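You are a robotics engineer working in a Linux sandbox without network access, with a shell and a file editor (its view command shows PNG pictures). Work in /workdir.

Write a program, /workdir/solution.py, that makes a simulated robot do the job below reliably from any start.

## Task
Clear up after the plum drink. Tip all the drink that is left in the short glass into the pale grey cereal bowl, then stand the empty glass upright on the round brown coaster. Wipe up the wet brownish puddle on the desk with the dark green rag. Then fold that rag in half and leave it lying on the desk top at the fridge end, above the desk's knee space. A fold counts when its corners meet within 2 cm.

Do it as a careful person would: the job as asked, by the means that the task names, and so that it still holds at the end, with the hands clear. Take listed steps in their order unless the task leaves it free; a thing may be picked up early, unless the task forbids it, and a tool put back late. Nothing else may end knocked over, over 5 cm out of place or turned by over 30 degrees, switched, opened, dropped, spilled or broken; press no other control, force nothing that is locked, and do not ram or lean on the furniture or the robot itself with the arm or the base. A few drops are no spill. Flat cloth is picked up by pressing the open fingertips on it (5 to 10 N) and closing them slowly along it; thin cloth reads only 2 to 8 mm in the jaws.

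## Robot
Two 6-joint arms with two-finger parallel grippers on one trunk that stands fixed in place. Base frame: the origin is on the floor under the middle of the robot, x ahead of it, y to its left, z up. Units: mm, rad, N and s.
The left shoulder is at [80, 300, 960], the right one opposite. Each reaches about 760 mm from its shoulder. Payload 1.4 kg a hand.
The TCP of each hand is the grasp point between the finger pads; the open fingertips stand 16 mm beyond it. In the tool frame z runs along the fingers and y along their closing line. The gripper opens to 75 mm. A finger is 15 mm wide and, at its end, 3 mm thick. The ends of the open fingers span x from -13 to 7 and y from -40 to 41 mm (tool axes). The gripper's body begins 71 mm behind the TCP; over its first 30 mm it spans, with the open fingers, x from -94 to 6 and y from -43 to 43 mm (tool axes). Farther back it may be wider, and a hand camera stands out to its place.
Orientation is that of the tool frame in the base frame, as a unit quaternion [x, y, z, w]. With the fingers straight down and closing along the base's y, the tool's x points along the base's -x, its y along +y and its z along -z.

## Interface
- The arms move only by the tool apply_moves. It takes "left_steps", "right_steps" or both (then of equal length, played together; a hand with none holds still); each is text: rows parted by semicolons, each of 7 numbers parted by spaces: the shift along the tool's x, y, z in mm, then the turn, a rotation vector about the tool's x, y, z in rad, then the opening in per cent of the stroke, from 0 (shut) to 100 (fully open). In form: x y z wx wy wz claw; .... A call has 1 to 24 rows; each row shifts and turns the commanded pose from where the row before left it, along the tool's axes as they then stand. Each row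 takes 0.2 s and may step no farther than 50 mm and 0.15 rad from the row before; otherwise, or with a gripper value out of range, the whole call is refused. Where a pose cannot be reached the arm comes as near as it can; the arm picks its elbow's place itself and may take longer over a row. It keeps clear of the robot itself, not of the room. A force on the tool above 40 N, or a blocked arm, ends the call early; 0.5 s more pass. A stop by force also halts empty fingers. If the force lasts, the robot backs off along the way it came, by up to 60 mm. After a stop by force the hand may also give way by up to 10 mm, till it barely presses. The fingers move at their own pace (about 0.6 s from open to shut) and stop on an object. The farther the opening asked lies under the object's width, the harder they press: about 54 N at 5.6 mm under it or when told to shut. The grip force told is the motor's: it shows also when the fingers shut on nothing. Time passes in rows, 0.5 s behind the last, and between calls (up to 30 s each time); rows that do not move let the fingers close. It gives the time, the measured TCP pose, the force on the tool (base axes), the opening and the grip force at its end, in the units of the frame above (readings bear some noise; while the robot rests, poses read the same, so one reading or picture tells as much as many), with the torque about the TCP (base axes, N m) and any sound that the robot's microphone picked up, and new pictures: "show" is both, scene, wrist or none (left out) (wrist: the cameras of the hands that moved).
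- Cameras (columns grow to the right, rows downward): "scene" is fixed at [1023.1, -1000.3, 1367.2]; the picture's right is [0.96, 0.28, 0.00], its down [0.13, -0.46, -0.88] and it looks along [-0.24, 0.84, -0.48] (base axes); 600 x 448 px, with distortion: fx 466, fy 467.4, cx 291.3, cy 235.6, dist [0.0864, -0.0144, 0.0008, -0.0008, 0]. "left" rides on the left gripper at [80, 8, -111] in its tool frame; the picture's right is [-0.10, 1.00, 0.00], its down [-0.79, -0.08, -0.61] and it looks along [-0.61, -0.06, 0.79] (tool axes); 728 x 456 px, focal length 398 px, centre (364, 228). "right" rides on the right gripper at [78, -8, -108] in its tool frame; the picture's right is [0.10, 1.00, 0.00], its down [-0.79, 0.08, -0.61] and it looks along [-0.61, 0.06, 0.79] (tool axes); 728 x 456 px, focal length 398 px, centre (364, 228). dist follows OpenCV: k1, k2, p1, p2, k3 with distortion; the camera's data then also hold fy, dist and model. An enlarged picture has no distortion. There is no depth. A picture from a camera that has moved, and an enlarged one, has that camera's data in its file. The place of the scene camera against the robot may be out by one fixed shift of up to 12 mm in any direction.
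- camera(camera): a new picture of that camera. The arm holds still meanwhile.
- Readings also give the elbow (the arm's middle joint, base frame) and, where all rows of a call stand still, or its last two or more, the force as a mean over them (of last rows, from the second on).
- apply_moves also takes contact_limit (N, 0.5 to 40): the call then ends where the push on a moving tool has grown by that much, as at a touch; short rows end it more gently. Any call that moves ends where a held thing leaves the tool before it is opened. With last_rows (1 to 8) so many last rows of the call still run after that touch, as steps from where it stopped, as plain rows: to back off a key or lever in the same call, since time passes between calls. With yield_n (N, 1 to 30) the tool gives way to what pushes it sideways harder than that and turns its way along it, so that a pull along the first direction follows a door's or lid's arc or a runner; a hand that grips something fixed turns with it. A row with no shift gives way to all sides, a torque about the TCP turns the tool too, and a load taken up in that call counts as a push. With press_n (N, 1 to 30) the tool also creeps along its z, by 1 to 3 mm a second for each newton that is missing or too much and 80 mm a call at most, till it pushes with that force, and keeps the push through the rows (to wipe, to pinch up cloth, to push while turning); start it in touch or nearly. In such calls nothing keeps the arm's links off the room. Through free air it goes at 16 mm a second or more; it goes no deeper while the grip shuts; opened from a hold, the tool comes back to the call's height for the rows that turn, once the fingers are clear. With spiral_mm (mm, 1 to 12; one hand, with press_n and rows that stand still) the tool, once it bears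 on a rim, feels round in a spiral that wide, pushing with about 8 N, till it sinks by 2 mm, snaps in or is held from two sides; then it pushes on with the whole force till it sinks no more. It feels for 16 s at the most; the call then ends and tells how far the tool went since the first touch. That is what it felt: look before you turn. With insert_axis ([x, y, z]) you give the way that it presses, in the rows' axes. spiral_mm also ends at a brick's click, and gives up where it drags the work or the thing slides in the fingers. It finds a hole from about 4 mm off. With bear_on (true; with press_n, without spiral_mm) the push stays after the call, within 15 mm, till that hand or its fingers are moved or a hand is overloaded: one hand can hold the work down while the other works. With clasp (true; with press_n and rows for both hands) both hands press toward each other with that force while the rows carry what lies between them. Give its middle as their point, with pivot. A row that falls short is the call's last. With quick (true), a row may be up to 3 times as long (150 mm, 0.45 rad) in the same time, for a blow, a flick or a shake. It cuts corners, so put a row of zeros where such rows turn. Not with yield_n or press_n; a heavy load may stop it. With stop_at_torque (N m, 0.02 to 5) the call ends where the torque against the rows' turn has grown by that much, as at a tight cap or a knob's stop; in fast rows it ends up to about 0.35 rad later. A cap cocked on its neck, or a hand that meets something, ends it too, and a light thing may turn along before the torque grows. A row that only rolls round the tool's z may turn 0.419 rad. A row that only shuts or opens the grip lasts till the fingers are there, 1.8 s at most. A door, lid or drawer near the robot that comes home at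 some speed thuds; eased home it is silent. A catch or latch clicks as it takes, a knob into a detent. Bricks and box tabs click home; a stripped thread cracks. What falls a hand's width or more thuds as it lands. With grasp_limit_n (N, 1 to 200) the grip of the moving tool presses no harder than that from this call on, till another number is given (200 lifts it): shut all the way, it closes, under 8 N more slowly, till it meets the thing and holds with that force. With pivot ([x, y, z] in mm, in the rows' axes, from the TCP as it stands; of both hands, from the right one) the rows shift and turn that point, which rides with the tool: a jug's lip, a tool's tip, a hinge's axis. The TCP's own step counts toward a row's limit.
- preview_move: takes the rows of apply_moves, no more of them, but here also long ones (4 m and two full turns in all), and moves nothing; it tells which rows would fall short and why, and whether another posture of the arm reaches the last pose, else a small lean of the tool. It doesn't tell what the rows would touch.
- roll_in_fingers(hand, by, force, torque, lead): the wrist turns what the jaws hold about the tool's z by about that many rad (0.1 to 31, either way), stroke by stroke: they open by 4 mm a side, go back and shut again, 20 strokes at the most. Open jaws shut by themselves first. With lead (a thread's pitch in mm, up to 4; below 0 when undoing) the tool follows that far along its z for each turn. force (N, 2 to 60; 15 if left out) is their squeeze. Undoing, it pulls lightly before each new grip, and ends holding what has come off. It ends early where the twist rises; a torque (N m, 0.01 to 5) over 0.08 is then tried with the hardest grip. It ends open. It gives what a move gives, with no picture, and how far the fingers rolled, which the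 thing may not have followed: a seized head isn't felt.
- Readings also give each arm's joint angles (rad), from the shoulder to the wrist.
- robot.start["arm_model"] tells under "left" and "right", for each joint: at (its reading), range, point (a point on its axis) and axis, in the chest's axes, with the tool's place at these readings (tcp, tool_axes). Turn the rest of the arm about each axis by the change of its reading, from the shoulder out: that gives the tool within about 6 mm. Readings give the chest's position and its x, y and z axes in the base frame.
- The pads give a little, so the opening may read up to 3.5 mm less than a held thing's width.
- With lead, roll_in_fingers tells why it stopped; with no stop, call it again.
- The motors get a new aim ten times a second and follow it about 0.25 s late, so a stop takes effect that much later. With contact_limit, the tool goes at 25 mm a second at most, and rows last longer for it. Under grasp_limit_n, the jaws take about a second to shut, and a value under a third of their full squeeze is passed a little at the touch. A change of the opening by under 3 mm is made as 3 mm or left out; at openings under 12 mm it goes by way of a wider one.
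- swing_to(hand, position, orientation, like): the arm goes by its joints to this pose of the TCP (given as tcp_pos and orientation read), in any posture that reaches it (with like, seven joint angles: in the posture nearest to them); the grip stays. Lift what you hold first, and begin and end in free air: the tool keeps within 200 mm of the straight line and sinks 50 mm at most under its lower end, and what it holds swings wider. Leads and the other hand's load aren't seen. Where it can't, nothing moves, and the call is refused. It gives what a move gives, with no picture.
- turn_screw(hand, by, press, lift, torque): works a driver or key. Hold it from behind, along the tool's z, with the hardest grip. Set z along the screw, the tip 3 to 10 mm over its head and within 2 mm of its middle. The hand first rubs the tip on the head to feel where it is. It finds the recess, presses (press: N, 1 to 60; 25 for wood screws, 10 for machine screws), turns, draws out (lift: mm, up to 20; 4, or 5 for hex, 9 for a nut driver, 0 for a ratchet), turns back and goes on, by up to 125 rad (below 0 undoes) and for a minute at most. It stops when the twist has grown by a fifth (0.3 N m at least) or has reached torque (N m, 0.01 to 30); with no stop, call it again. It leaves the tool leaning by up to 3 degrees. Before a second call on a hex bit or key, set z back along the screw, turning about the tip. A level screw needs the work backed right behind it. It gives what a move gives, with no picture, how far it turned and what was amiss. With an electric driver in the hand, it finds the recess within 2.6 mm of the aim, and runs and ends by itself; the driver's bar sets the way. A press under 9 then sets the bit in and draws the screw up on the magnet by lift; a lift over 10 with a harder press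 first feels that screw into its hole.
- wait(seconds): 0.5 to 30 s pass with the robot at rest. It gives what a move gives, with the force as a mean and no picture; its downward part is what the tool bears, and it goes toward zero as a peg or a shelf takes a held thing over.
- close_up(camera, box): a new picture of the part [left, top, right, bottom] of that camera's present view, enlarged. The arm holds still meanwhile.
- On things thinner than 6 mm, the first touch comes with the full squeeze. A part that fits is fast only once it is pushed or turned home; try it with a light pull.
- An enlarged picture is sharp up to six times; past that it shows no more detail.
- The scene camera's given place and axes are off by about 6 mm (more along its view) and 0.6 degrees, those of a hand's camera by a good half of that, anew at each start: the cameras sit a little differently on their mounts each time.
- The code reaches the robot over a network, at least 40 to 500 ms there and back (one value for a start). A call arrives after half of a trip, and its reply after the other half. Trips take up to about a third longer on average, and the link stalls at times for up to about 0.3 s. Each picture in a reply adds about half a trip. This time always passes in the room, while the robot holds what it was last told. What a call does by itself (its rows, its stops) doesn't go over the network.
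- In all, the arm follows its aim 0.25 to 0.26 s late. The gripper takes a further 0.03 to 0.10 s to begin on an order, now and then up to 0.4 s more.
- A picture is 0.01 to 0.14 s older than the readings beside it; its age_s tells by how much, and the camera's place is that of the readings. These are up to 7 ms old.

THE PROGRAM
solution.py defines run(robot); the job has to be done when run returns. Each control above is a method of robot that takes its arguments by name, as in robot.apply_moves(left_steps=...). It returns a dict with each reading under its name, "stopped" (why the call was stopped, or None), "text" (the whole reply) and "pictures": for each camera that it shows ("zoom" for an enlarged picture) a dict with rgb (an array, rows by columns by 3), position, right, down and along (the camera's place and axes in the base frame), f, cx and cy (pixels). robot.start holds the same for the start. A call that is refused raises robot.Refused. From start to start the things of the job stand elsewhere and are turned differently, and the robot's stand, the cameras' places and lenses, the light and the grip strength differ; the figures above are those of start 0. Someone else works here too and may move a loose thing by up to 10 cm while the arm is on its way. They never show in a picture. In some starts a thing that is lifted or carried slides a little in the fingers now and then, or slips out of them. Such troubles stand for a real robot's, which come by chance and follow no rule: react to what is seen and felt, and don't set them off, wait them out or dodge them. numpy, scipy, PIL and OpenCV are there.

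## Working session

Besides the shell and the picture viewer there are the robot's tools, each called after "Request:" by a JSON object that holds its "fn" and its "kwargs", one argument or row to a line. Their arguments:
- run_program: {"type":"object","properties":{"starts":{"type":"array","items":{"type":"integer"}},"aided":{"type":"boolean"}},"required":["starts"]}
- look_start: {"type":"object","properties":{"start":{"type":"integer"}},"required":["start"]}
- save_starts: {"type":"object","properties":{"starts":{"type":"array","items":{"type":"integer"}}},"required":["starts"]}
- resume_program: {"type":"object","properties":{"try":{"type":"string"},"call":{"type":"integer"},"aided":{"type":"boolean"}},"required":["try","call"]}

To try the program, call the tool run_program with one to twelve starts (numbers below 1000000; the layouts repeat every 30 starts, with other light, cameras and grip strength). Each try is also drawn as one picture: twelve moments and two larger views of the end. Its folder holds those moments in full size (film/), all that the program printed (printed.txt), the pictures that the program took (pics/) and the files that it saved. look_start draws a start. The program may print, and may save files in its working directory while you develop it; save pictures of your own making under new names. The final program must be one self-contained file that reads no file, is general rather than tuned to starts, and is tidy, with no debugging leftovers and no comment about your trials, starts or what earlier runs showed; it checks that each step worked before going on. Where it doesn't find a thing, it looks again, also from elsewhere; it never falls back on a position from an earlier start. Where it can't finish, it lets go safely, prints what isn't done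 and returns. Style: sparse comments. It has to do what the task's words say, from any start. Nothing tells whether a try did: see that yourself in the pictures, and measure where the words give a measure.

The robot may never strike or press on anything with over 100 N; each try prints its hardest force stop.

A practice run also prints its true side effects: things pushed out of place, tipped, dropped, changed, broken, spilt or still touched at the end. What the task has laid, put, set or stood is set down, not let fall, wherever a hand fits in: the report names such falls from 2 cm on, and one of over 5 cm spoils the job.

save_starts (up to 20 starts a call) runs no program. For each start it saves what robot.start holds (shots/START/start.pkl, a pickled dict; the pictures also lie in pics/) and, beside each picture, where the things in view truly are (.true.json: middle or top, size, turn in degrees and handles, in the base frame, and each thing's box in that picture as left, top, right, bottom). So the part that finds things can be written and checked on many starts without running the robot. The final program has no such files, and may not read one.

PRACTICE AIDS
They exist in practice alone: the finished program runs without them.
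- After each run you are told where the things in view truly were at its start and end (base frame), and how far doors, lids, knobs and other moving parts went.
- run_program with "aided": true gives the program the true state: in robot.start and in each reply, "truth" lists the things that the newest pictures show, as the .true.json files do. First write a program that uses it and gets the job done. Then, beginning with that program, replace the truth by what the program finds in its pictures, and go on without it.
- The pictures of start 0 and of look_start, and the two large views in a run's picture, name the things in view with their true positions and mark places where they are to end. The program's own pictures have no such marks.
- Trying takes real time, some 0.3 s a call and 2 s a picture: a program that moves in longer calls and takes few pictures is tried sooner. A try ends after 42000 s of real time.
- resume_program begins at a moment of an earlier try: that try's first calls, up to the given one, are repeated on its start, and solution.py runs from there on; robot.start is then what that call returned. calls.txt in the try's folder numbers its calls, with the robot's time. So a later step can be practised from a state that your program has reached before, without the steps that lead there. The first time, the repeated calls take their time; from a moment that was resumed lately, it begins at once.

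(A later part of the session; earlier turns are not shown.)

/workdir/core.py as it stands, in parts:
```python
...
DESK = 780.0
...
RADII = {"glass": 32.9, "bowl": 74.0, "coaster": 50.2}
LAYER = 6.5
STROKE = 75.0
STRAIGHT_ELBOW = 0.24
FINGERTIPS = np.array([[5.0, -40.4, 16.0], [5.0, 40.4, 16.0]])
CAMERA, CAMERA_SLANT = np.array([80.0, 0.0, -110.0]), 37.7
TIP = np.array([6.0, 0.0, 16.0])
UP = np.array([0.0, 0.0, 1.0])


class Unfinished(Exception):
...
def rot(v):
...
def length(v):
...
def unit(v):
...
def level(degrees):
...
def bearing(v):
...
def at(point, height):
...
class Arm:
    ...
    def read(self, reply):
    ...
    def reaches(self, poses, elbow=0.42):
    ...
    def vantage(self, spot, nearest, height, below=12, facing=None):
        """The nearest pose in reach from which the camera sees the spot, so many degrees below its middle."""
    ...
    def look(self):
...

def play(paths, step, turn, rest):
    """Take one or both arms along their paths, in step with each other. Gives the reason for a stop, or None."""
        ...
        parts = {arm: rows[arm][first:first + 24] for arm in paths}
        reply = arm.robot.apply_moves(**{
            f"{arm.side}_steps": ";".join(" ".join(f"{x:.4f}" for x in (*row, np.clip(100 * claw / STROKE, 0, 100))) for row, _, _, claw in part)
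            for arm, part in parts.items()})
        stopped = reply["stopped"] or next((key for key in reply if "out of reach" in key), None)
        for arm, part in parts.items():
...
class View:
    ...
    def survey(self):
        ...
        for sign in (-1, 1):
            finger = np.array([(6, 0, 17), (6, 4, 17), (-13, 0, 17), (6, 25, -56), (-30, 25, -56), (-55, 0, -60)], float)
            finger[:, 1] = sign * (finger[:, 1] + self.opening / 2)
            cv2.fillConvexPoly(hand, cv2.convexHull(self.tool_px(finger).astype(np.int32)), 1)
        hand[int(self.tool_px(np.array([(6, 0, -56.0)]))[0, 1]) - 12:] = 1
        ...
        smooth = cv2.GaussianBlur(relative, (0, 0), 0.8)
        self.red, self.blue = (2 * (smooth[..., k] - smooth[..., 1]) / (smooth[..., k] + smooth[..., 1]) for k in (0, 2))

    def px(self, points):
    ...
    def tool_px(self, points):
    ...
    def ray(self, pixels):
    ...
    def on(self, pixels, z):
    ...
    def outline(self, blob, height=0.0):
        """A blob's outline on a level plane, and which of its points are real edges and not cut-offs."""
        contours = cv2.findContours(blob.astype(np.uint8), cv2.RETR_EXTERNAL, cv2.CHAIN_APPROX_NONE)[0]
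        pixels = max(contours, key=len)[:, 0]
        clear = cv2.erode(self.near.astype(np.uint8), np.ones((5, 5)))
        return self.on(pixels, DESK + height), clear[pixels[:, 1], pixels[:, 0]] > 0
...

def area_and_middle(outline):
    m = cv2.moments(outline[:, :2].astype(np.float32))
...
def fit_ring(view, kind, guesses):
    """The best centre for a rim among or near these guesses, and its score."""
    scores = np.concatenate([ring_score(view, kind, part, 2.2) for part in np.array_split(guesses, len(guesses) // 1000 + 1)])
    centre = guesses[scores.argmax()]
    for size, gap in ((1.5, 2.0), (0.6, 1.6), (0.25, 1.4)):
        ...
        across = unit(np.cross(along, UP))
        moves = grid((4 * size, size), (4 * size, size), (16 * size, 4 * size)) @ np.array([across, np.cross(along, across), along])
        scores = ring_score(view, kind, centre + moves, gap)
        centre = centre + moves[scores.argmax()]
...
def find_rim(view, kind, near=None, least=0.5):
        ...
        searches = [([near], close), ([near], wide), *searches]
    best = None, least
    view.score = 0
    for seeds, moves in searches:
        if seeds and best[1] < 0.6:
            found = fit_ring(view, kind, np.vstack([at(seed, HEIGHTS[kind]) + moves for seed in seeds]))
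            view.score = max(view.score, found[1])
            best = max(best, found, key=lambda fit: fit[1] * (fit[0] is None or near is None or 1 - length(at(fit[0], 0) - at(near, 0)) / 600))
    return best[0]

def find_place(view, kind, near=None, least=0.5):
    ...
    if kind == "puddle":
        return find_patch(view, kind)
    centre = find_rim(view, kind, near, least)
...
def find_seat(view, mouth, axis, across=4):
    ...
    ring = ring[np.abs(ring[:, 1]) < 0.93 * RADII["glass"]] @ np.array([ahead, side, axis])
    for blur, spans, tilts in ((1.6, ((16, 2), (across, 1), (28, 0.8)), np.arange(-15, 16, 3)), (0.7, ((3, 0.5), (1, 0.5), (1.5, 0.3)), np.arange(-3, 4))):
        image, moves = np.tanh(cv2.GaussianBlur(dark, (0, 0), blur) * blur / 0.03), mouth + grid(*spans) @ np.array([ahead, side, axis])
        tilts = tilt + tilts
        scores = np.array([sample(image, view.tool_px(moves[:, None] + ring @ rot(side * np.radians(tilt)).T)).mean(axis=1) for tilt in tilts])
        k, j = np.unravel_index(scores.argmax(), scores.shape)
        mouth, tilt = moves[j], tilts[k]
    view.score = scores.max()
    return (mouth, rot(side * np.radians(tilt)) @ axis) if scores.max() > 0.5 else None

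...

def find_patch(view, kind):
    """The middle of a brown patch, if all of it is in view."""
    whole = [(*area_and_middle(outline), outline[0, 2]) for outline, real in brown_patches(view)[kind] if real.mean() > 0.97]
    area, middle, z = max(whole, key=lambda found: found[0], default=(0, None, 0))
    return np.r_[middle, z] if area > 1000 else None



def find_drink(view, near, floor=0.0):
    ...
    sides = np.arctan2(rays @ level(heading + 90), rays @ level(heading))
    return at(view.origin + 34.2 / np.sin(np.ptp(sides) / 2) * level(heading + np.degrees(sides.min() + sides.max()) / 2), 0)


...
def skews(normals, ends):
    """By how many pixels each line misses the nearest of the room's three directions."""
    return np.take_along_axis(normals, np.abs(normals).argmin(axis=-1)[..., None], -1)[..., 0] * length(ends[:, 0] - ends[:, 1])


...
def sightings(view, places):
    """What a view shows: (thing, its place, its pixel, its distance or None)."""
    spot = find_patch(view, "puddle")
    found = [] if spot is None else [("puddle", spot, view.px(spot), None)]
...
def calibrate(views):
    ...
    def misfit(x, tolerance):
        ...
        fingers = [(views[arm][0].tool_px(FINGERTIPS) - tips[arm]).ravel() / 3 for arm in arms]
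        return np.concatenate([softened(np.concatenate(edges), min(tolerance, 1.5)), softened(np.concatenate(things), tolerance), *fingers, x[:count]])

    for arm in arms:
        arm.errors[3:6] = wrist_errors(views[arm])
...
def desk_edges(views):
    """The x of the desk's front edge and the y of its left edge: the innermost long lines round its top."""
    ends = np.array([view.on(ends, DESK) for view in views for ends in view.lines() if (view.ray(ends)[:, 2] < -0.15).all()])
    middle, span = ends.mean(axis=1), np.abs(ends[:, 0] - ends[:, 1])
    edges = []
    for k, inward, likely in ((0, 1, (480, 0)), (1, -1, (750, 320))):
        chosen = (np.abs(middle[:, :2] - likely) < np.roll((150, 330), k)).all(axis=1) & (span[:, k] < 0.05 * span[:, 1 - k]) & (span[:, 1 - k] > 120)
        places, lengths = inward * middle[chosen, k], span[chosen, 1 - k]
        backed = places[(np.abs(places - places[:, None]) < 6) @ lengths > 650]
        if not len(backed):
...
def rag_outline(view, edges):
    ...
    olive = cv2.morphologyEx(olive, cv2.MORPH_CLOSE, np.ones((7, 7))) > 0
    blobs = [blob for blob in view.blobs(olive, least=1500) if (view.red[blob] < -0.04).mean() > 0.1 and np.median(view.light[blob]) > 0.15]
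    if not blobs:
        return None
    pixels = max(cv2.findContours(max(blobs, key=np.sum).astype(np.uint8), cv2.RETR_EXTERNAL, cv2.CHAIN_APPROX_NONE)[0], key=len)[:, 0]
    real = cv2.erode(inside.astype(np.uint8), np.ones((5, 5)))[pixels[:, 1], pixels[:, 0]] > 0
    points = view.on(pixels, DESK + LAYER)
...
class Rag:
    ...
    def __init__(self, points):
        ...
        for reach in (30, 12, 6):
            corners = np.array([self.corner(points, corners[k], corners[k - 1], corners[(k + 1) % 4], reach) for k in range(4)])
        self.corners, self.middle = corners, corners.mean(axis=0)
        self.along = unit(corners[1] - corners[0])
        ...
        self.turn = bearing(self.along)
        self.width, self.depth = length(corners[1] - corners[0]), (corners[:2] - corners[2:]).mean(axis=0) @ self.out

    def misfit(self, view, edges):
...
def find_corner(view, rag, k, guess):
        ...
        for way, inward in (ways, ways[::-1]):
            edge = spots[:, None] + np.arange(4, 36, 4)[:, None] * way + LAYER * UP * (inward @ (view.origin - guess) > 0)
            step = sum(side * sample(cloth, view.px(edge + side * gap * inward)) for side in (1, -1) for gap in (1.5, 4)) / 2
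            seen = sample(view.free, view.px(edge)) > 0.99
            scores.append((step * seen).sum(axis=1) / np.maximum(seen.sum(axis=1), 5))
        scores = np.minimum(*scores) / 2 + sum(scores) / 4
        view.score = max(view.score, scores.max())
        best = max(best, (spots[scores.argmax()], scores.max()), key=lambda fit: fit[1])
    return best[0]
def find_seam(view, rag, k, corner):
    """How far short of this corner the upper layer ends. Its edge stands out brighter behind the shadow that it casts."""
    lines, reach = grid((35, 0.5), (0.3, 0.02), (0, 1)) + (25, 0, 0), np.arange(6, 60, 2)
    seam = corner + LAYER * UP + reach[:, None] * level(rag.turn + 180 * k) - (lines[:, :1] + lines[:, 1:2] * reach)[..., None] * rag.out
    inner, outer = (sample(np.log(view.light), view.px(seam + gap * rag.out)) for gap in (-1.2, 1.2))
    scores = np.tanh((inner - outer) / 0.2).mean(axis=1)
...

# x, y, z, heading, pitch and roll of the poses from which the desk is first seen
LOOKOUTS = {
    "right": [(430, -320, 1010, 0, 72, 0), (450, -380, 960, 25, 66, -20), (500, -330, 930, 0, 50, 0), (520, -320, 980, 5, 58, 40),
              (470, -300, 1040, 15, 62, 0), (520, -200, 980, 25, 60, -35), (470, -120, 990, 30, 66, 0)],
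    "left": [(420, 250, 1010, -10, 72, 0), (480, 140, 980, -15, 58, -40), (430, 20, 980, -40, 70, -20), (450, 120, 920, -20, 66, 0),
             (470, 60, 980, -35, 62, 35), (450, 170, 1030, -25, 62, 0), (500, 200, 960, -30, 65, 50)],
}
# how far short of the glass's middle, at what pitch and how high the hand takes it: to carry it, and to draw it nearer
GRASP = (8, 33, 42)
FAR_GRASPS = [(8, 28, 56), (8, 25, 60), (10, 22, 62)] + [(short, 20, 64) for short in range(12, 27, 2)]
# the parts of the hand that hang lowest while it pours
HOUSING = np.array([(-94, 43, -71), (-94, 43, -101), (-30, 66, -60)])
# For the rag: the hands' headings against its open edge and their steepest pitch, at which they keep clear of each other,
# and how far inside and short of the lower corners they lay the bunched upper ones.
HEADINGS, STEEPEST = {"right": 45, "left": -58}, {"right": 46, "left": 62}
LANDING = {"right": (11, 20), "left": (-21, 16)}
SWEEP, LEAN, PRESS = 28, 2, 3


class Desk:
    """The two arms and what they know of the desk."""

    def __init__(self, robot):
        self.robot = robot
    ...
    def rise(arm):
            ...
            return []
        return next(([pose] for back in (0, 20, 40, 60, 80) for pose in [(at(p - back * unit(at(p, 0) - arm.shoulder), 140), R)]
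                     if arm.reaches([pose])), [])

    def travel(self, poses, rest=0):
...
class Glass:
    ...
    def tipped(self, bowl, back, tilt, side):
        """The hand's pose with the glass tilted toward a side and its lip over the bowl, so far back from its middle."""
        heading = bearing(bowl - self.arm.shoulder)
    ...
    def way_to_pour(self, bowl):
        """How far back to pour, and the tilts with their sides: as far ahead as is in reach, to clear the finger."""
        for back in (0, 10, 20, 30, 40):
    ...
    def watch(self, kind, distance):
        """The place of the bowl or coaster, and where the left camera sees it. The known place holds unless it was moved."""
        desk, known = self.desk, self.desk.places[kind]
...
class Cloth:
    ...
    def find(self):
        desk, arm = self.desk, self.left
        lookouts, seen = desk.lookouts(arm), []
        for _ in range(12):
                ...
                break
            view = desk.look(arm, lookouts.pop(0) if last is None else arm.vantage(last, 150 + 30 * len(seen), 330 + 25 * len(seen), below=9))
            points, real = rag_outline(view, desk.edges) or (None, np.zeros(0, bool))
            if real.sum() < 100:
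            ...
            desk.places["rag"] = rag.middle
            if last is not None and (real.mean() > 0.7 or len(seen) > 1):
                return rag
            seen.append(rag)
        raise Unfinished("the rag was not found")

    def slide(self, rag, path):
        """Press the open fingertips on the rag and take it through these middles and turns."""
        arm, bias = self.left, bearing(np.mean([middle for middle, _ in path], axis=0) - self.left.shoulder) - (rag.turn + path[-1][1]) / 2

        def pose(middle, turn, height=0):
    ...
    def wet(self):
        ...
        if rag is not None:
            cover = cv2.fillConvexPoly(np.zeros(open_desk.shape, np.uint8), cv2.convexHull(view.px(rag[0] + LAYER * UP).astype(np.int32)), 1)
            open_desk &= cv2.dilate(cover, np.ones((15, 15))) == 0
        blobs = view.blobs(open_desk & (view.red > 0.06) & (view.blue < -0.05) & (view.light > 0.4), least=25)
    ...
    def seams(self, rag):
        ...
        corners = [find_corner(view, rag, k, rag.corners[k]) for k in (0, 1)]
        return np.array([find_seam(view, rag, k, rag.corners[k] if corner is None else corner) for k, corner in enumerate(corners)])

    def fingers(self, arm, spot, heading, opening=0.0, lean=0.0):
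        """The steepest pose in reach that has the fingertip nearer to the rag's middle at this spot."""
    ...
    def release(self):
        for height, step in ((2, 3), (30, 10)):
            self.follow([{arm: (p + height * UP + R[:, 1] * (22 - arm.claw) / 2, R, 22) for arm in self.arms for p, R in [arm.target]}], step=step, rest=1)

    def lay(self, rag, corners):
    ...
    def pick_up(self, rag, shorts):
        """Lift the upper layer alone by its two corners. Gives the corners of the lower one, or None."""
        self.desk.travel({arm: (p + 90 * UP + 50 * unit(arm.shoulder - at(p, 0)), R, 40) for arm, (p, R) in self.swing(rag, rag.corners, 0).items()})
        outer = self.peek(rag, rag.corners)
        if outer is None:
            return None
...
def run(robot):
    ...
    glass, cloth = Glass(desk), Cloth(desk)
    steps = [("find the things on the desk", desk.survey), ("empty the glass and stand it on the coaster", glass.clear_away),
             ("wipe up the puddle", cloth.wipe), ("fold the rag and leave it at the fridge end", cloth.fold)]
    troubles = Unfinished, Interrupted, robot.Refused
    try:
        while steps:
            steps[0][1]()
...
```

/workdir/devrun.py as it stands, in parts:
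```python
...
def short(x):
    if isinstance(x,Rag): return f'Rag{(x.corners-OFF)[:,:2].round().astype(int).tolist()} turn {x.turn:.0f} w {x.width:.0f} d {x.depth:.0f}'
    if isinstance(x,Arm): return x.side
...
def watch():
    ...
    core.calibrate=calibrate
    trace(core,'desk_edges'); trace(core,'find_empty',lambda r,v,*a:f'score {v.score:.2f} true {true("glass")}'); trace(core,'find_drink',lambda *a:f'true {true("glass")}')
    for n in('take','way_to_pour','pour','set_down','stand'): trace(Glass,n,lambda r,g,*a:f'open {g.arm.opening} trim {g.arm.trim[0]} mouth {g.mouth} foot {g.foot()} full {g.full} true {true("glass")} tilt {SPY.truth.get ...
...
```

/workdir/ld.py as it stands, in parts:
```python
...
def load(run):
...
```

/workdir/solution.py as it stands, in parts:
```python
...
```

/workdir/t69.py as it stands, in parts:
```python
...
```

```bash
cd /workdir; cp core.py core_pre_tidy.py; python3 - <<'E'
def edit(name,*pairs):
    s=open('src/'+name).read()
    for a,b in pairs:
        assert s.count(a)==1,(name,a)
        s=s.replace(a,b)
    open('src/'+name,'w').write(s)
edit('b_arm.py',
('''        reply = arm.robot.apply_moves(**{
            f"{arm.side}_steps": ";".join(" ".join(f"{x:.4f}" for x in (*row, np.clip(100 * claw / STROKE, 0, 100))) for row, _, _, claw in part)
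            for arm, part in parts.items()})
''','''        reply = arm.robot.apply_moves(**{f"{arm.side}_steps": as_text(part) for arm, part in parts.items()})
'''),
('''def play(paths''','''def as_text(rows):
    rows = [(*row, np.clip(100 * claw / STROKE, 0, 100)) for row, _, _, claw in rows]
    return ";".join(" ".join(f"{x:.4f}" for x in row) for row in rows)


def play(paths'''))
edit('c_view.py',
('''            finger = np.array([(6, 0, 17), (6, 4, 17), (-13, 0, 17), (6, 25, -56), (-30, 25, -56), (-55, 0, -60)], float)
            finger[:, 1] = sign * (finger[:, 1] + self.opening / 2)
''','''            finger = (FINGER + (0, self.opening / 2, 0)) * (1, sign, 1)
'''),
('''        self.red, self.blue = (2 * (smooth[..., k] - smooth[..., 1]) / (smooth[..., k] + smooth[..., 1]) for k in (0, 2))
''','''        red, green, blue = smooth.transpose(2, 0, 1)
        self.red, self.blue = 2 * (red - green) / (red + green), 2 * (blue - green) / (blue + green)
'''),
('''    scores = np.concatenate([ring_score(view, kind, part, 2.2) for part in np.array_split(guesses, len(guesses) // 1000 + 1)])
''','''    parts = np.array_split(guesses, len(guesses) // 1000 + 1)
    scores = np.concatenate([ring_score(view, kind, part, 2.2) for part in parts])
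'''),
('''        moves = grid((4 * size, size), (4 * size, size), (16 * size, 4 * size)) @ np.array([across, np.cross(along, across), along])
''','''        moves = size * grid((4, 1), (4, 1), (16, 4)) @ np.array([across, np.cross(along, across), along])
'''),
('''    best = None, least
    view.score = 0
''','''
    def merit(fit):
        return fit[1] if fit[0] is None or near is None else fit[1] * (1 - length(at(fit[0], 0) - at(near, 0)) / 600)
    best = None, least
'''),
('''            view.score = max(view.score, found[1])
            best = max(best, found, key=lambda fit: fit[1] * (fit[0] is None or near is None or 1 - length(at(fit[0], 0) - at(near, 0)) / 600))
''','''            best = max(best, found, key=merit)
'''),
('''    for blur, spans, tilts in ((1.6, ((16, 2), (across, 1), (28, 0.8)), np.arange(-15, 16, 3)), (0.7, ((3, 0.5), (1, 0.5), (1.5, 0.3)), np.arange(-3, 4))):
        image, moves = np.tanh(cv2.GaussianBlur(dark, (0, 0), blur) * blur / 0.03), mouth + grid(*spans) @ np.array([ahead, side, axis])
        tilts = tilt + tilts
        scores = np.array([sample(image, view.tool_px(moves[:, None] + ring @ rot(side * np.radians(tilt)).T)).mean(axis=1) for tilt in tilts])
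''','''    for blur, spans, tilts in ((1.6, ((16, 2), (across, 1), (28, 0.8)), np.arange(-15, 16, 3)),
                               (0.7, ((3, 0.5), (1, 0.5), (1.5, 0.3)), np.arange(-3, 4))):
        image = np.tanh(cv2.GaussianBlur(dark, (0, 0), blur) * blur / 0.03)
        moves, tilts = mouth + grid(*spans) @ np.array([ahead, side, axis]), tilt + tilts
        rings = [ring @ rot(side * np.radians(tilt)).T for tilt in tilts]
        scores = np.array([sample(image, view.tool_px(moves[:, None] + tilted)).mean(axis=1) for tilted in rings])
'''),
('''    view.score = scores.max()
''',''),
('''    whole = [(*area_and_middle(outline), outline[0, 2]) for outline, real in brown_patches(view)[kind] if real.mean() > 0.97]
    area, middle, z = max(whole, key=lambda found: found[0], default=(0, None, 0))
    return np.r_[middle, z] if area > 1000 else None

''','''    whole = [area_and_middle(outline) for outline, real in brown_patches(view)["puddle"] if real.mean() > 0.97]
    area, middle = max(whole, key=lambda found: found[0], default=(0, None))
    return at(middle, 0) if area > 1000 else None
'''),
('''def find_patch(view, kind):
    """The middle of a brown patch, if all of it is in view."""''','''def find_puddle(view):
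    """The middle of the puddle, if all of it is in view."""'''),
('return find_patch(view, kind)','return find_puddle(view)'),
('''    return at(view.origin + 34.2 / np.sin(np.ptp(sides) / 2) * level(heading + np.degrees(sides.min() + sides.max()) / 2), 0)
''','''    way = level(heading + np.degrees(sides.min() + sides.max()) / 2)
    return at(view.origin + 34.2 / np.sin(np.ptp(sides) / 2) * way, 0)
'''))
edit('a_base.py',
('''CAMERA, CAMERA_SLANT''','''FINGER = np.array([(6, 0, 17), (6, 4, 17), (-13, 0, 17), (6, 25, -56), (-30, 25, -56), (-55, 0, -60)])
CAMERA, CAMERA_SLANT'''),
('''FINGERTIPS = ''','''
# points of the hand, in the tool's frame
FINGERTIPS = '''),
('''TIP = np.array([6.0, 0.0, 16.0])
UP = np.array([0.0, 0.0, 1.0])
''','''TIP = np.array([6.0, 0.0, 16.0])
'''),
('''LAYER = 6.5
''','''UP = np.array([0.0, 0.0, 1.0])
LAYER = 6.5
'''))
edit('d_calib.py',
('''    return np.take_along_axis(normals, np.abs(normals).argmin(axis=-1)[..., None], -1)[..., 0] * length(ends[:, 0] - ends[:, 1])
''','''    nearest = np.abs(normals).argmin(axis=-1)[..., None]
    return np.take_along_axis(normals, nearest, -1)[..., 0] * length(ends[:, 0] - ends[:, 1])
'''),
('find_patch(view, "puddle")','find_puddle(view)'),
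('''        return np.concatenate([softened(np.concatenate(edges), min(tolerance, 1.5)), softened(np.concatenate(things), tolerance), *fingers, x[:count]])
''','''        return np.concatenate([softened(np.concatenate(edges), min(tolerance, 1.5)),
                               softened(np.concatenate(things), tolerance), *fingers, x[:count]])
'''))
edit('e_rag.py',
('''    ends = np.array([view.on(ends, DESK) for view in views for ends in view.lines() if (view.ray(ends)[:, 2] < -0.15).all()])
''','''    ends = np.array([view.on(ends, DESK) for view in views for ends in view.lines()
                     if (view.ray(ends)[:, 2] < -0.15).all()])
'''),
('''        chosen = (np.abs(middle[:, :2] - likely) < np.roll((150, 330), k)).all(axis=1) & (span[:, k] < 0.05 * span[:, 1 - k]) & (span[:, 1 - k] > 120)
''','''        chosen = (np.abs(middle[:, :2] - likely) < np.roll((150, 330), k)).all(axis=1)
        chosen &= (span[:, k] < 0.05 * span[:, 1 - k]) & (span[:, 1 - k] > 120)
'''),
('''    blobs = [blob for blob in view.blobs(olive, least=1500) if (view.red[blob] < -0.04).mean() > 0.1 and np.median(view.light[blob]) > 0.15]
''','''    blobs = [blob for blob in view.blobs(olive, least=1500)
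             if (view.red[blob] < -0.04).mean() > 0.1 and np.median(view.light[blob]) > 0.15]
'''),
('''    pixels = max(cv2.findContours(max(blobs, key=np.sum).astype(np.uint8), cv2.RETR_EXTERNAL, cv2.CHAIN_APPROX_NONE)[0], key=len)[:, 0]
''','''    pixels = contour(max(blobs, key=np.sum))
'''),
('''            corners = np.array([self.corner(points, corners[k], corners[k - 1], corners[(k + 1) % 4], reach) for k in range(4)])
''','''            corners = np.array([self.corner(points, *corners[[k, k - 1, k - 3]], reach) for k in range(4)])
'''),
('''        self.width, self.depth = length(corners[1] - corners[0]), (corners[:2] - corners[2:]).mean(axis=0) @ self.out
''',''),
('''    view.score = 0
''',''),
('''        view.score = max(view.score, scores.max())
''',''),
('''    view.score = scores.max()
''',''),
('''            edge = spots[:, None] + np.arange(4, 36, 4)[:, None] * way + LAYER * UP * (inward @ (view.origin - guess) > 0)
            step = sum(side * sample(cloth, view.px(edge + side * gap * inward)) for side in (1, -1) for gap in (1.5, 4)) / 2
''','''            far = inward @ (view.origin - guess) > 0
            edge = spots[:, None] + np.arange(4, 36, 4)[:, None] * way + far * LAYER * UP
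            step = sum(np.sign(gap) * sample(cloth, view.px(edge + gap * inward)) for gap in (1.5, 4, -1.5, -4)) / 2
'''),
('''    """How far short of this corner the upper layer ends. Its edge stands out brighter behind the shadow that it casts."""''',
 '''    """How far short of this corner the upper layer ends. Its edge shows bright behind the shadow that it casts."""'''),
('''    seam = corner + LAYER * UP + reach[:, None] * level(rag.turn + 180 * k) - (lines[:, :1] + lines[:, 1:2] * reach)[..., None] * rag.out
''','''    inset = lines[:, :1] + lines[:, 1:2] * reach
    seam = corner + LAYER * UP + reach[:, None] * level(rag.turn + 180 * k) - inset[..., None] * rag.out
'''))
edit('c_view.py',
('''        contours = cv2.findContours(blob.astype(np.uint8), cv2.RETR_EXTERNAL, cv2.CHAIN_APPROX_NONE)[0]
        pixels = max(contours, key=len)[:, 0]
''','''        pixels = contour(blob)
'''),
('''def area_and_middle''','''def contour(blob):
    return max(cv2.findContours(blob.astype(np.uint8), cv2.RETR_EXTERNAL, cv2.CHAIN_APPROX_NONE)[0], key=len)[:, 0]


def area_and_middle'''))
s=open('src/f_job.py').read(); a=s.index('# x, y, z, heading'); b=s.index('class Desk')
s=s[:a]+'''# x, y, z, heading, pitch and roll of the poses from which the desk is first seen
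LOOKOUTS = {
    "right": [(430, -320, 1010, 0, 72, 0), (450, -380, 960, 25, 66, -20), (500, -330, 930, 0, 50, 0),
              (520, -320, 980, 5, 58, 40), (470, -300, 1040, 15, 62, 0), (520, -200, 980, 25, 60, -35),
              (470, -120, 990, 30, 66, 0)],
    "left": [(420, 250, 1010, -10, 72, 0), (480, 140, 980, -15, 58, -40), (430, 20, 980, -40, 70, -20),
             (450, 120, 920, -20, 66, 0), (470, 60, 980, -35, 62, 35), (450, 170, 1030, -25, 62, 0),
             (500, 200, 960, -30, 65, 50)],
}
# how far short of the glass's middle, at what pitch and how high the hand takes it: to carry it, and to draw it nearer
GRASP = (8, 33, 42)
FAR_GRASPS = [(8, 28, 56), (8, 25, 60), (10, 22, 62)] + [(short, 20, 64) for short in range(12, 27, 2)]
# the parts of the hand that hang lowest while it pours
HOUSING = np.array([(-94, 43, -71), (-94, 43, -101), (-30, 66, -60)])
# the hands' headings against the rag's open edge and their steepest pitch, at which they keep clear of each other
HEADINGS, STEEPEST = {"right": 45, "left": -58}, {"right": 46, "left": 62}
# how far inside and short of the rag's lower corners the hands lay the bunched upper ones
LANDING = {"right": (11, 20), "left": (-21, 16)}
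# picking up a corner: how far inside it the holding finger stands, how the hand leans and how high it aims
SWEEP, LEAN, PRESS = 28, 2, 3


'''+s[b:]
open('src/f_job.py','w').write(s)
edit('f_job.py',
('''        return next(([pose] for back in (0, 20, 40, 60, 80) for pose in [(at(p - back * unit(at(p, 0) - arm.shoulder), 140), R)]
                     if arm.reaches([pose])), [])
''','''        paths = [[(at(p - back * unit(at(p, 0) - arm.shoulder), 140), R)] for back in (0, 20, 40, 60, 80)]
        return next(filter(arm.reaches, paths), [])
'''))
edit('g_glass.py',
('''        """How far back to pour, and the tilts with their sides: as far ahead as is in reach, to clear the finger."""''',
 '''        """How far back to pour, and the tilts with their sides. These lie as far ahead as can be, clear of the finger."""'''.replace('These lie as far ahead as can be, clear of the finger','Tipped well ahead, the drink clears the finger')),
('''        """The hand's pose with the glass tilted toward a side and its lip over the bowl, so far back from its middle."""''',
 '''        """The hand's pose with the glass tilted toward a side and its lip so far back from the bowl's middle."""'''),
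('''        """The place of the bowl or coaster, and where the left camera sees it. The known place holds unless it was moved."""''',
 '''        """The place of the bowl or coaster, which holds unless it was moved, and where the left camera sees it."""'''))
edit('h_cloth.py',
('''            view = desk.look(arm, lookouts.pop(0) if last is None else arm.vantage(last, 150 + 30 * len(seen), 330 + 25 * len(seen), below=9))
''','''            pose = lookouts.pop(0) if last is None else arm.vantage(last, 150 + 30 * seen, 330 + 25 * seen, below=9)
            view = desk.look(arm, pose)
'''),
('lookouts, seen = desk.lookouts(arm), []','lookouts, seen = desk.lookouts(arm), 0'),
('len(seen) > 1','seen > 1'),('            seen.append(rag)\n','            seen += 1\n'),
('''        arm, bias = self.left, bearing(np.mean([middle for middle, _ in path], axis=0) - self.left.shoulder) - (rag.turn + path[-1][1]) / 2
''','''        arm, midway = self.left, np.mean([middle for middle, _ in path], axis=0)
        bias = bearing(midway - arm.shoulder) - (rag.turn + path[-1][1]) / 2
'''),
('''            cover = cv2.fillConvexPoly(np.zeros(open_desk.shape, np.uint8), cv2.convexHull(view.px(rag[0] + LAYER * UP).astype(np.int32)), 1)
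''','''            hull = cv2.convexHull(view.px(rag[0] + LAYER * UP).astype(np.int32))
            cover = cv2.fillConvexPoly(np.zeros(open_desk.shape, np.uint8), hull, 1)
'''),
('''        return np.array([find_seam(view, rag, k, rag.corners[k] if corner is None else corner) for k, corner in enumerate(corners)])
''','''        return np.array([find_seam(view, rag, k, rag.corners[k] if corner is None else corner)
                         for k, corner in enumerate(corners)])
'''),
('''            self.follow([{arm: (p + height * UP + R[:, 1] * (22 - arm.claw) / 2, R, 22) for arm in self.arms for p, R in [arm.target]}], step=step, rest=1)
''','''            poses = {arm: arm.target for arm in self.arms}
            stage = {arm: (p + height * UP + R[:, 1] * (22 - arm.claw) / 2, R, 22) for arm, (p, R) in poses.items()}
            self.follow([stage], step=step, rest=1)
'''),
('''        self.desk.travel({arm: (p + 90 * UP + 50 * unit(arm.shoulder - at(p, 0)), R, 40) for arm, (p, R) in self.swing(rag, rag.corners, 0).items()})
''','''        self.desk.travel({arm: (p + 90 * UP + 50 * unit(arm.shoulder - at(p, 0)), R, 40)
                          for arm, (p, R) in self.swing(rag, rag.corners, 0).items()})
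'''),
('''    steps = [("find the things on the desk", desk.survey), ("empty the glass and stand it on the coaster", glass.clear_away),
             ("wipe up the puddle", cloth.wipe), ("fold the rag and leave it at the fridge end", cloth.fold)]
''','''    steps = [("find the things on the desk", desk.survey),
             ("empty the glass and stand it on the coaster", glass.clear_away),
             ("wipe up the puddle", cloth.wipe),
             ("fold the rag and leave it at the fridge end", cloth.fold)]
'''))
E
cat > build.sh <<'E'
#!/bin/sh
cd /workdir; python3 - <<'P'
import glob
open('core.py','w').write('\n\n\n'.join(open(f).read().strip('\n') for f in sorted(glob.glob('src/*.py')))+'\n')
P
E
./build.sh; awk 'length>120{print FILENAME":"FNR": "length}' src/*.py; grep -n "score\b" core.py | grep view.score; grep -n "width\|depth" core.py | grep -i rag
sed -i 's/{v.score:.2f}/{getattr(v,"score",0):.2f}/g; s/ w {x.width:.0f} d {x.depth:.0f}//' devrun.py; python3 -c "import devrun"; wc -l core.py
```

```text
1248 core.py
```

```bash
cd /workdir; cat > t72.py <<'E'
import pickle,sys,re,importlib,numpy as np
run=sys.argv[1]; log=pickle.load(open(run+'/log.pkl','rb'))
k0=int(re.search(r'\[(\d+) t\d+\] stand',open(run+'/notes.txt').read()).group(1))
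class R:
    Refused=KeyError
    def __init__(s): s.start=log[0]['start']; s.k=0; s.out=[]
    def __getattr__(s,n):
        def f(**kw):
            s.k+=1
            while log[s.k]['call']!=n: s.k+=1
            s.out.append(kw); return log[s.k]['r']
        return f
O=[]
for name in ('core_pre_tidy','core'):
    m=importlib.import_module(name); r=R(); d=m.Desk(r); g=m.Glass(d); c=m.Cloth(d); d.survey()
    try: g.take(); g.lift(); g.pour()
    except Exception as e: print(repr(e))
    r.k=k0; d.park(d.right)
    try: c.wipe(); c.fold()
    except Exception as e: print(repr(e))
    O.append(r.out); print(name,len(r.out),r.k,len(log),d.edges)
print([i for i,(a,b) in enumerate(zip(*O)) if a!=b])
E
python3 t72.py runs/028_start100; python3 t72.py runs/028_start103
```

```text
core_pre_tidy 109 128 129 [np.float64(431.39744583005836), np.float64(267.249804867826)]
core 109 128 129 [np.float64(431.39736452161657), np.float64(267.25006735926956)]
[22, 23, 25, 26, 29, 31, 32, 35, 37, 38, 39, 40, 43, 44, 51, 53, 55, 59, 63, 64, 65, 68, 70, 71, 72, 77, 78, 80, 84, 85, 89, 90, 91, 92, 93, 94, 99, 101, 102, 103, 104, 106, 108]
core_pre_tidy 110 130 131 [np.float64(473.93397990514484), np.float64(327.41963148614576)]
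core 110 130 131 [np.float64(473.93408950335925), np.float64(327.4198354470218)]
[22, 23, 31, 32, 35, 37, 39, 40, 41, 43, 44, 45, 49, 51, 52, 56, 58, 62, 64, 65, 66, 67, 69, 71, 73, 80, 89, 91, 94, 99, 100, 102, 103, 104, 105, 107, 109]
```

```bash
cd /workdir; cat >> t72.py <<'E'
def num(kw): return np.array([float(x) for k in sorted(kw) if 'steps' in k for x in kw[k].replace(';',' ').split()])
print('max diff',max((np.abs(num(a)-num(b)).max() if len(num(a))==len(num(b)) else 99) for a,b in zip(*O) if a!=b))
E
python3 t72.py runs/028_start100 | tail -1; cp core.py solution.py
```

```text
max diff 0.00019999999999953388
```

Request:
{"fn": "run_program", "kwargs": {
  "starts": [128,123,130,141,143,147]
}}

```text
start 128: the program ran to its end; ended at 263 s after 148 calls; force stops 0; side effects: none; picture: runs/031_start128/film.png
truly, at the start (base frame, mm): short glass middle [806.0, -302.0, 816.0], turned 132.0 degrees; cereal bowl middle [800.0, -113.0, 814.0], turned 151.0 degrees; coaster middle [560.0, -284.0, 783.0], turned 13.0 degrees; green rag middle [553.0, 209.0, 787.0], its own corners [[446.0, 281.0, 783.0], [449.0, 266.0, 790.0], [626.0, 300.0, 790.0], [625.0, 303.0, 783.0]], 53% lying open; wide desk drawer middle [652.0, -76.0, 670.0], slid to 0.0 (shut 0.0, open 340.0)
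truly, at the end (base frame, mm): short glass middle [565.0, -284.0, 822.0], turned 134.0 degrees; cereal bowl middle [802.0, -113.0, 814.0], turned 151.0 degrees; coaster middle [560.0, -284.0, 783.0], turned 13.0 degrees; green rag middle [559.0, 136.0, 787.0], its own corners [[469.0, 218.0, 783.0], [475.0, 215.0, 790.0], [647.0, 210.0, 795.0], [648.0, 207.0, 784.0]], 52% lying open
truly, parts that move: wide desk drawer slides from 0 (shut) to 340 (open) mm: 0 at the start, 0 to 0 on the way, 0 at the end; top desk drawer slides from 0 (shut) to 340 (open) mm: 0 at the start, 0 to 0 on the way, 0 at the end; chair seat turns from 0 (shut) to 360 (open) degrees: 0 at the start, 0 to 0 on the way, 0 at the end

start 123: the program ran to its end; ended at 256 s after 146 calls; force stops 0; side effects: none; picture: runs/031_start123/film.png
truly, at the start (base frame, mm): short glass middle [688.0, -297.0, 816.0], turned 52.0 degrees; cereal bowl middle [770.0, -42.0, 814.0], turned -162.0 degrees; coaster middle [537.0, -182.0, 783.0], turned -160.0 degrees; green rag middle [553.0, 209.0, 787.0], its own corners [[446.0, 281.0, 783.0], [449.0, 266.0, 790.0], [626.0, 300.0, 790.0], [625.0, 303.0, 783.0]], 53% lying open; desk top fridge end top [790.0, -90.0, 780.0], turned -90.0 degrees; wide desk drawer middle [652.0, -76.0, 670.0], slid to 0.0 (shut 0.0, open 340.0)
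truly, at the end (base frame, mm): short glass middle [538.0, -182.0, 822.0], turned 65.0 degrees; cereal bowl middle [770.0, -42.0, 814.0], turned -162.0 degrees; coaster middle [537.0, -182.0, 783.0], turned -160.0 degrees; green rag middle [557.0, 139.0, 787.0], its own corners [[464.0, 215.0, 783.0], [463.0, 213.0, 790.0], [639.0, 219.0, 794.0], [644.0, 216.0, 784.0]], 53% lying open; desk top fridge end top [790.0, -90.0, 780.0], turned -90.0 degrees
truly, parts that move: wide desk drawer slides from 0 (shut) to 340 (open) mm: 0 at the start, 0 to 0 on the way, 0 at the end; chair seat turns from 0 (shut) to 360 (open) degrees: 0 at the start, 0 to 0 on the way, 0 at the end

start 130: the program ran to its end; ended at 279 s after 134 calls; force stops 0; side effects: none; picture: runs/031_start130/film.png
truly, at the start (base frame, mm): short glass middle [762.0, -409.0, 816.0], turned -149.0 degrees; cereal bowl middle [659.0, -160.0, 814.0], turned -177.0 degrees; coaster middle [518.0, -395.0, 783.0], turned 114.0 degrees; green rag middle [553.0, 159.0, 787.0], its own corners [[446.0, 231.0, 783.0], [449.0, 216.0, 790.0], [626.0, 250.0, 790.0], [625.0, 253.0, 783.0]], 53% lying open; desk top fridge end top [790.0, -140.0, 780.0], turned -90.0 degrees; top desk drawer middle [656.0, -719.0, 672.0], slid to 0.0 (shut 0.0, open 340.0)
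truly, at the end (base frame, mm): short glass middle [518.0, -398.0, 822.0], turned -152.0 degrees; cereal bowl middle [659.0, -160.0, 814.0], turned -177.0 degrees; coaster middle [518.0, -395.0, 783.0], turned 114.0 degrees; green rag middle [548.0, 144.0, 787.0], its own corners [[456.0, 223.0, 783.0], [456.0, 222.0, 790.0], [630.0, 225.0, 795.0], [635.0, 218.0, 784.0]], 52% lying open; desk top fridge end top [790.0, -140.0, 780.0], turned -90.0 degrees
truly, parts that move: top desk drawer slides from 0 (shut) to 340 (open) mm: 0 at the start, 0 to 0 on the way, 0 at the end; wide desk drawer slides from 0 (shut) to 340 (open) mm: 0 at the start, 0 to 0 on the way, 0 at the end; chair seat turns from 0 (shut) to 360 (open) degrees: 0 at the start, 0 to 0 on the way, 0 at the end

start 141: the program ran to its end; ended at 262 s after 151 calls; force stops 0; side effects: none; picture: runs/031_start141/film.png
truly, at the start (base frame, mm): short glass middle [663.0, -280.0, 816.0], turned -119.0 degrees; cereal bowl middle [731.0, -104.0, 814.0], turned 102.0 degrees; coaster middle [503.0, -271.0, 783.0], turned 105.0 degrees; green rag middle [553.0, 209.0, 787.0], its own corners [[446.0, 281.0, 783.0], [449.0, 266.0, 790.0], [626.0, 300.0, 790.0], [625.0, 303.0, 783.0]], 53% lying open; desk top fridge end top [790.0, -90.0, 780.0], turned -90.0 degrees; wide desk drawer middle [652.0, -76.0, 670.0], slid to 0.0 (shut 0.0, open 340.0)
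truly, at the end (base frame, mm): short glass middle [505.0, -273.0, 822.0], turned -118.0 degrees; cereal bowl middle [737.0, -105.0, 814.0], turned 103.0 degrees; coaster middle [503.0, -271.0, 783.0], turned 105.0 degrees; green rag middle [555.0, 129.0, 787.0], its own corners [[461.0, 203.0, 783.0], [463.0, 205.0, 790.0], [638.0, 205.0, 796.0], [641.0, 207.0, 784.0]], 52% lying open; desk top fridge end top [790.0, -90.0, 780.0], turned -90.0 degrees
truly, parts that move: wide desk drawer slides from 0 (shut) to 340 (open) mm: 0 at the start, 0 to 0 on the way, 0 at the end; top desk drawer slides from 0 (shut) to 340 (open) mm: 0 at the start, 0 to 0 on the way, 0 at the end; chair seat turns from 0 (shut) to 360 (open) degrees: 0 at the start, 0 to 0 on the way, 0 at the end

start 143: the program ran to its end; ended at 263 s after 133 calls; force stops 0; side effects: none; picture: runs/031_start143/film.png
truly, at the start (base frame, mm): short glass middle [702.0, -304.0, 816.0], turned 9.0 degrees; cereal bowl middle [783.0, -132.0, 814.0], turned 40.0 degrees; coaster middle [522.0, -287.0, 783.0], turned 131.0 degrees; green rag middle [553.0, 209.0, 787.0], its own corners [[446.0, 281.0, 783.0], [449.0, 266.0, 790.0], [626.0, 300.0, 790.0], [625.0, 303.0, 783.0]], 53% lying open; desk top fridge end top [790.0, -90.0, 780.0], turned -90.0 degrees; wide desk drawer middle [652.0, -76.0, 670.0], slid to 0.0 (shut 0.0, open 340.0)
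truly, at the end (base frame, mm): short glass middle [525.0, -290.0, 822.0], turned 2.0 degrees; cereal bowl middle [786.0, -131.0, 814.0], turned 40.0 degrees; coaster middle [522.0, -287.0, 783.0], turned 131.0 degrees; green rag middle [560.0, 140.0, 787.0], its own corners [[465.0, 216.0, 783.0], [467.0, 219.0, 790.0], [642.0, 222.0, 799.0], [645.0, 217.0, 784.0]], 53% lying open
truly, parts that move: wide desk drawer slides from 0 (shut) to 340 (open) mm: 0 at the start, 0 to 0 on the way, 0 at the end; top desk drawer slides from 0 (shut) to 340 (open) mm: 0 at the start, 0 to 0 on the way, 0 at the end; chair seat turns from 0 (shut) to 360 (open) degrees: 0 at the start, 0 to 0 on the way, 0 at the end

start 147: the program ran to its end; ended at 349 s after 179 calls; force stops 0; side effects: none; picture: runs/031_start147/film.png
truly, at the start (base frame, mm): short glass middle [800.0, -295.0, 816.0], turned -93.0 degrees; cereal bowl middle [759.0, -110.0, 814.0], turned 91.0 degrees; coaster middle [550.0, -333.0, 783.0], turned -30.0 degrees; green rag middle [553.0, 209.0, 787.0], its own corners [[446.0, 281.0, 783.0], [449.0, 266.0, 790.0], [626.0, 300.0, 790.0], [625.0, 303.0, 783.0]], 53% lying open; desk top fridge end top [790.0, -90.0, 780.0], turned -90.0 degrees; wide desk drawer middle [652.0, -76.0, 670.0], slid to 0.0 (shut 0.0, open 340.0)
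truly, at the end (base frame, mm): short glass middle [540.0, -337.0, 822.0], turned -107.0 degrees; cereal bowl middle [765.0, -110.0, 814.0], turned 90.0 degrees; coaster middle [550.0, -333.0, 783.0], turned -30.0 degrees; green rag middle [557.0, 131.0, 787.0], its own corners [[463.0, 208.0, 783.0], [472.0, 204.0, 789.0], [640.0, 211.0, 796.0], [643.0, 208.0, 784.0]], 52% lying open
truly, parts that move: wide desk drawer slides from 0 (shut) to 340 (open) mm: 0 at the start, 0 to 0 on the way, 0 at the end; top desk drawer slides from 0 (shut) to 340 (open) mm: 0 at the start, 0 to 0 on the way, 0 at the end; chair seat turns from 0 (shut) to 360 (open) degrees: 0 at the start, 0 to 0 on the way, 0 at the end
```

```bash
cd /workdir; cmp core.py solution.py && echo same; cp solution.py sol_031.py; for s in 128 123 130 141 143 147; do echo "$s: $(cat runs/031_start$s/printed.txt)"; done; python3 t69.py 031; ls runs/031_start141 runs/031_start141/pics | head -30
```

```text
same
128: 
123: 
130: 
141: 
143: 
147: 
runs/031_start141:
calls.txt
film
film.png
pics
printed.txt
solution.py

runs/031_start141/pics:
000_left.json
000_left.png
000_right.json
000_right.png
000_scene.json
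000_scene.png
003_right.json
003_right.png
004_left.json
004_left.png
007_right.json
007_right.png
008_left.json
008_left.png
010_right.json
010_right.png
011_left.json
011_left.png
014_right.json
014_right.png
015_left.json
```

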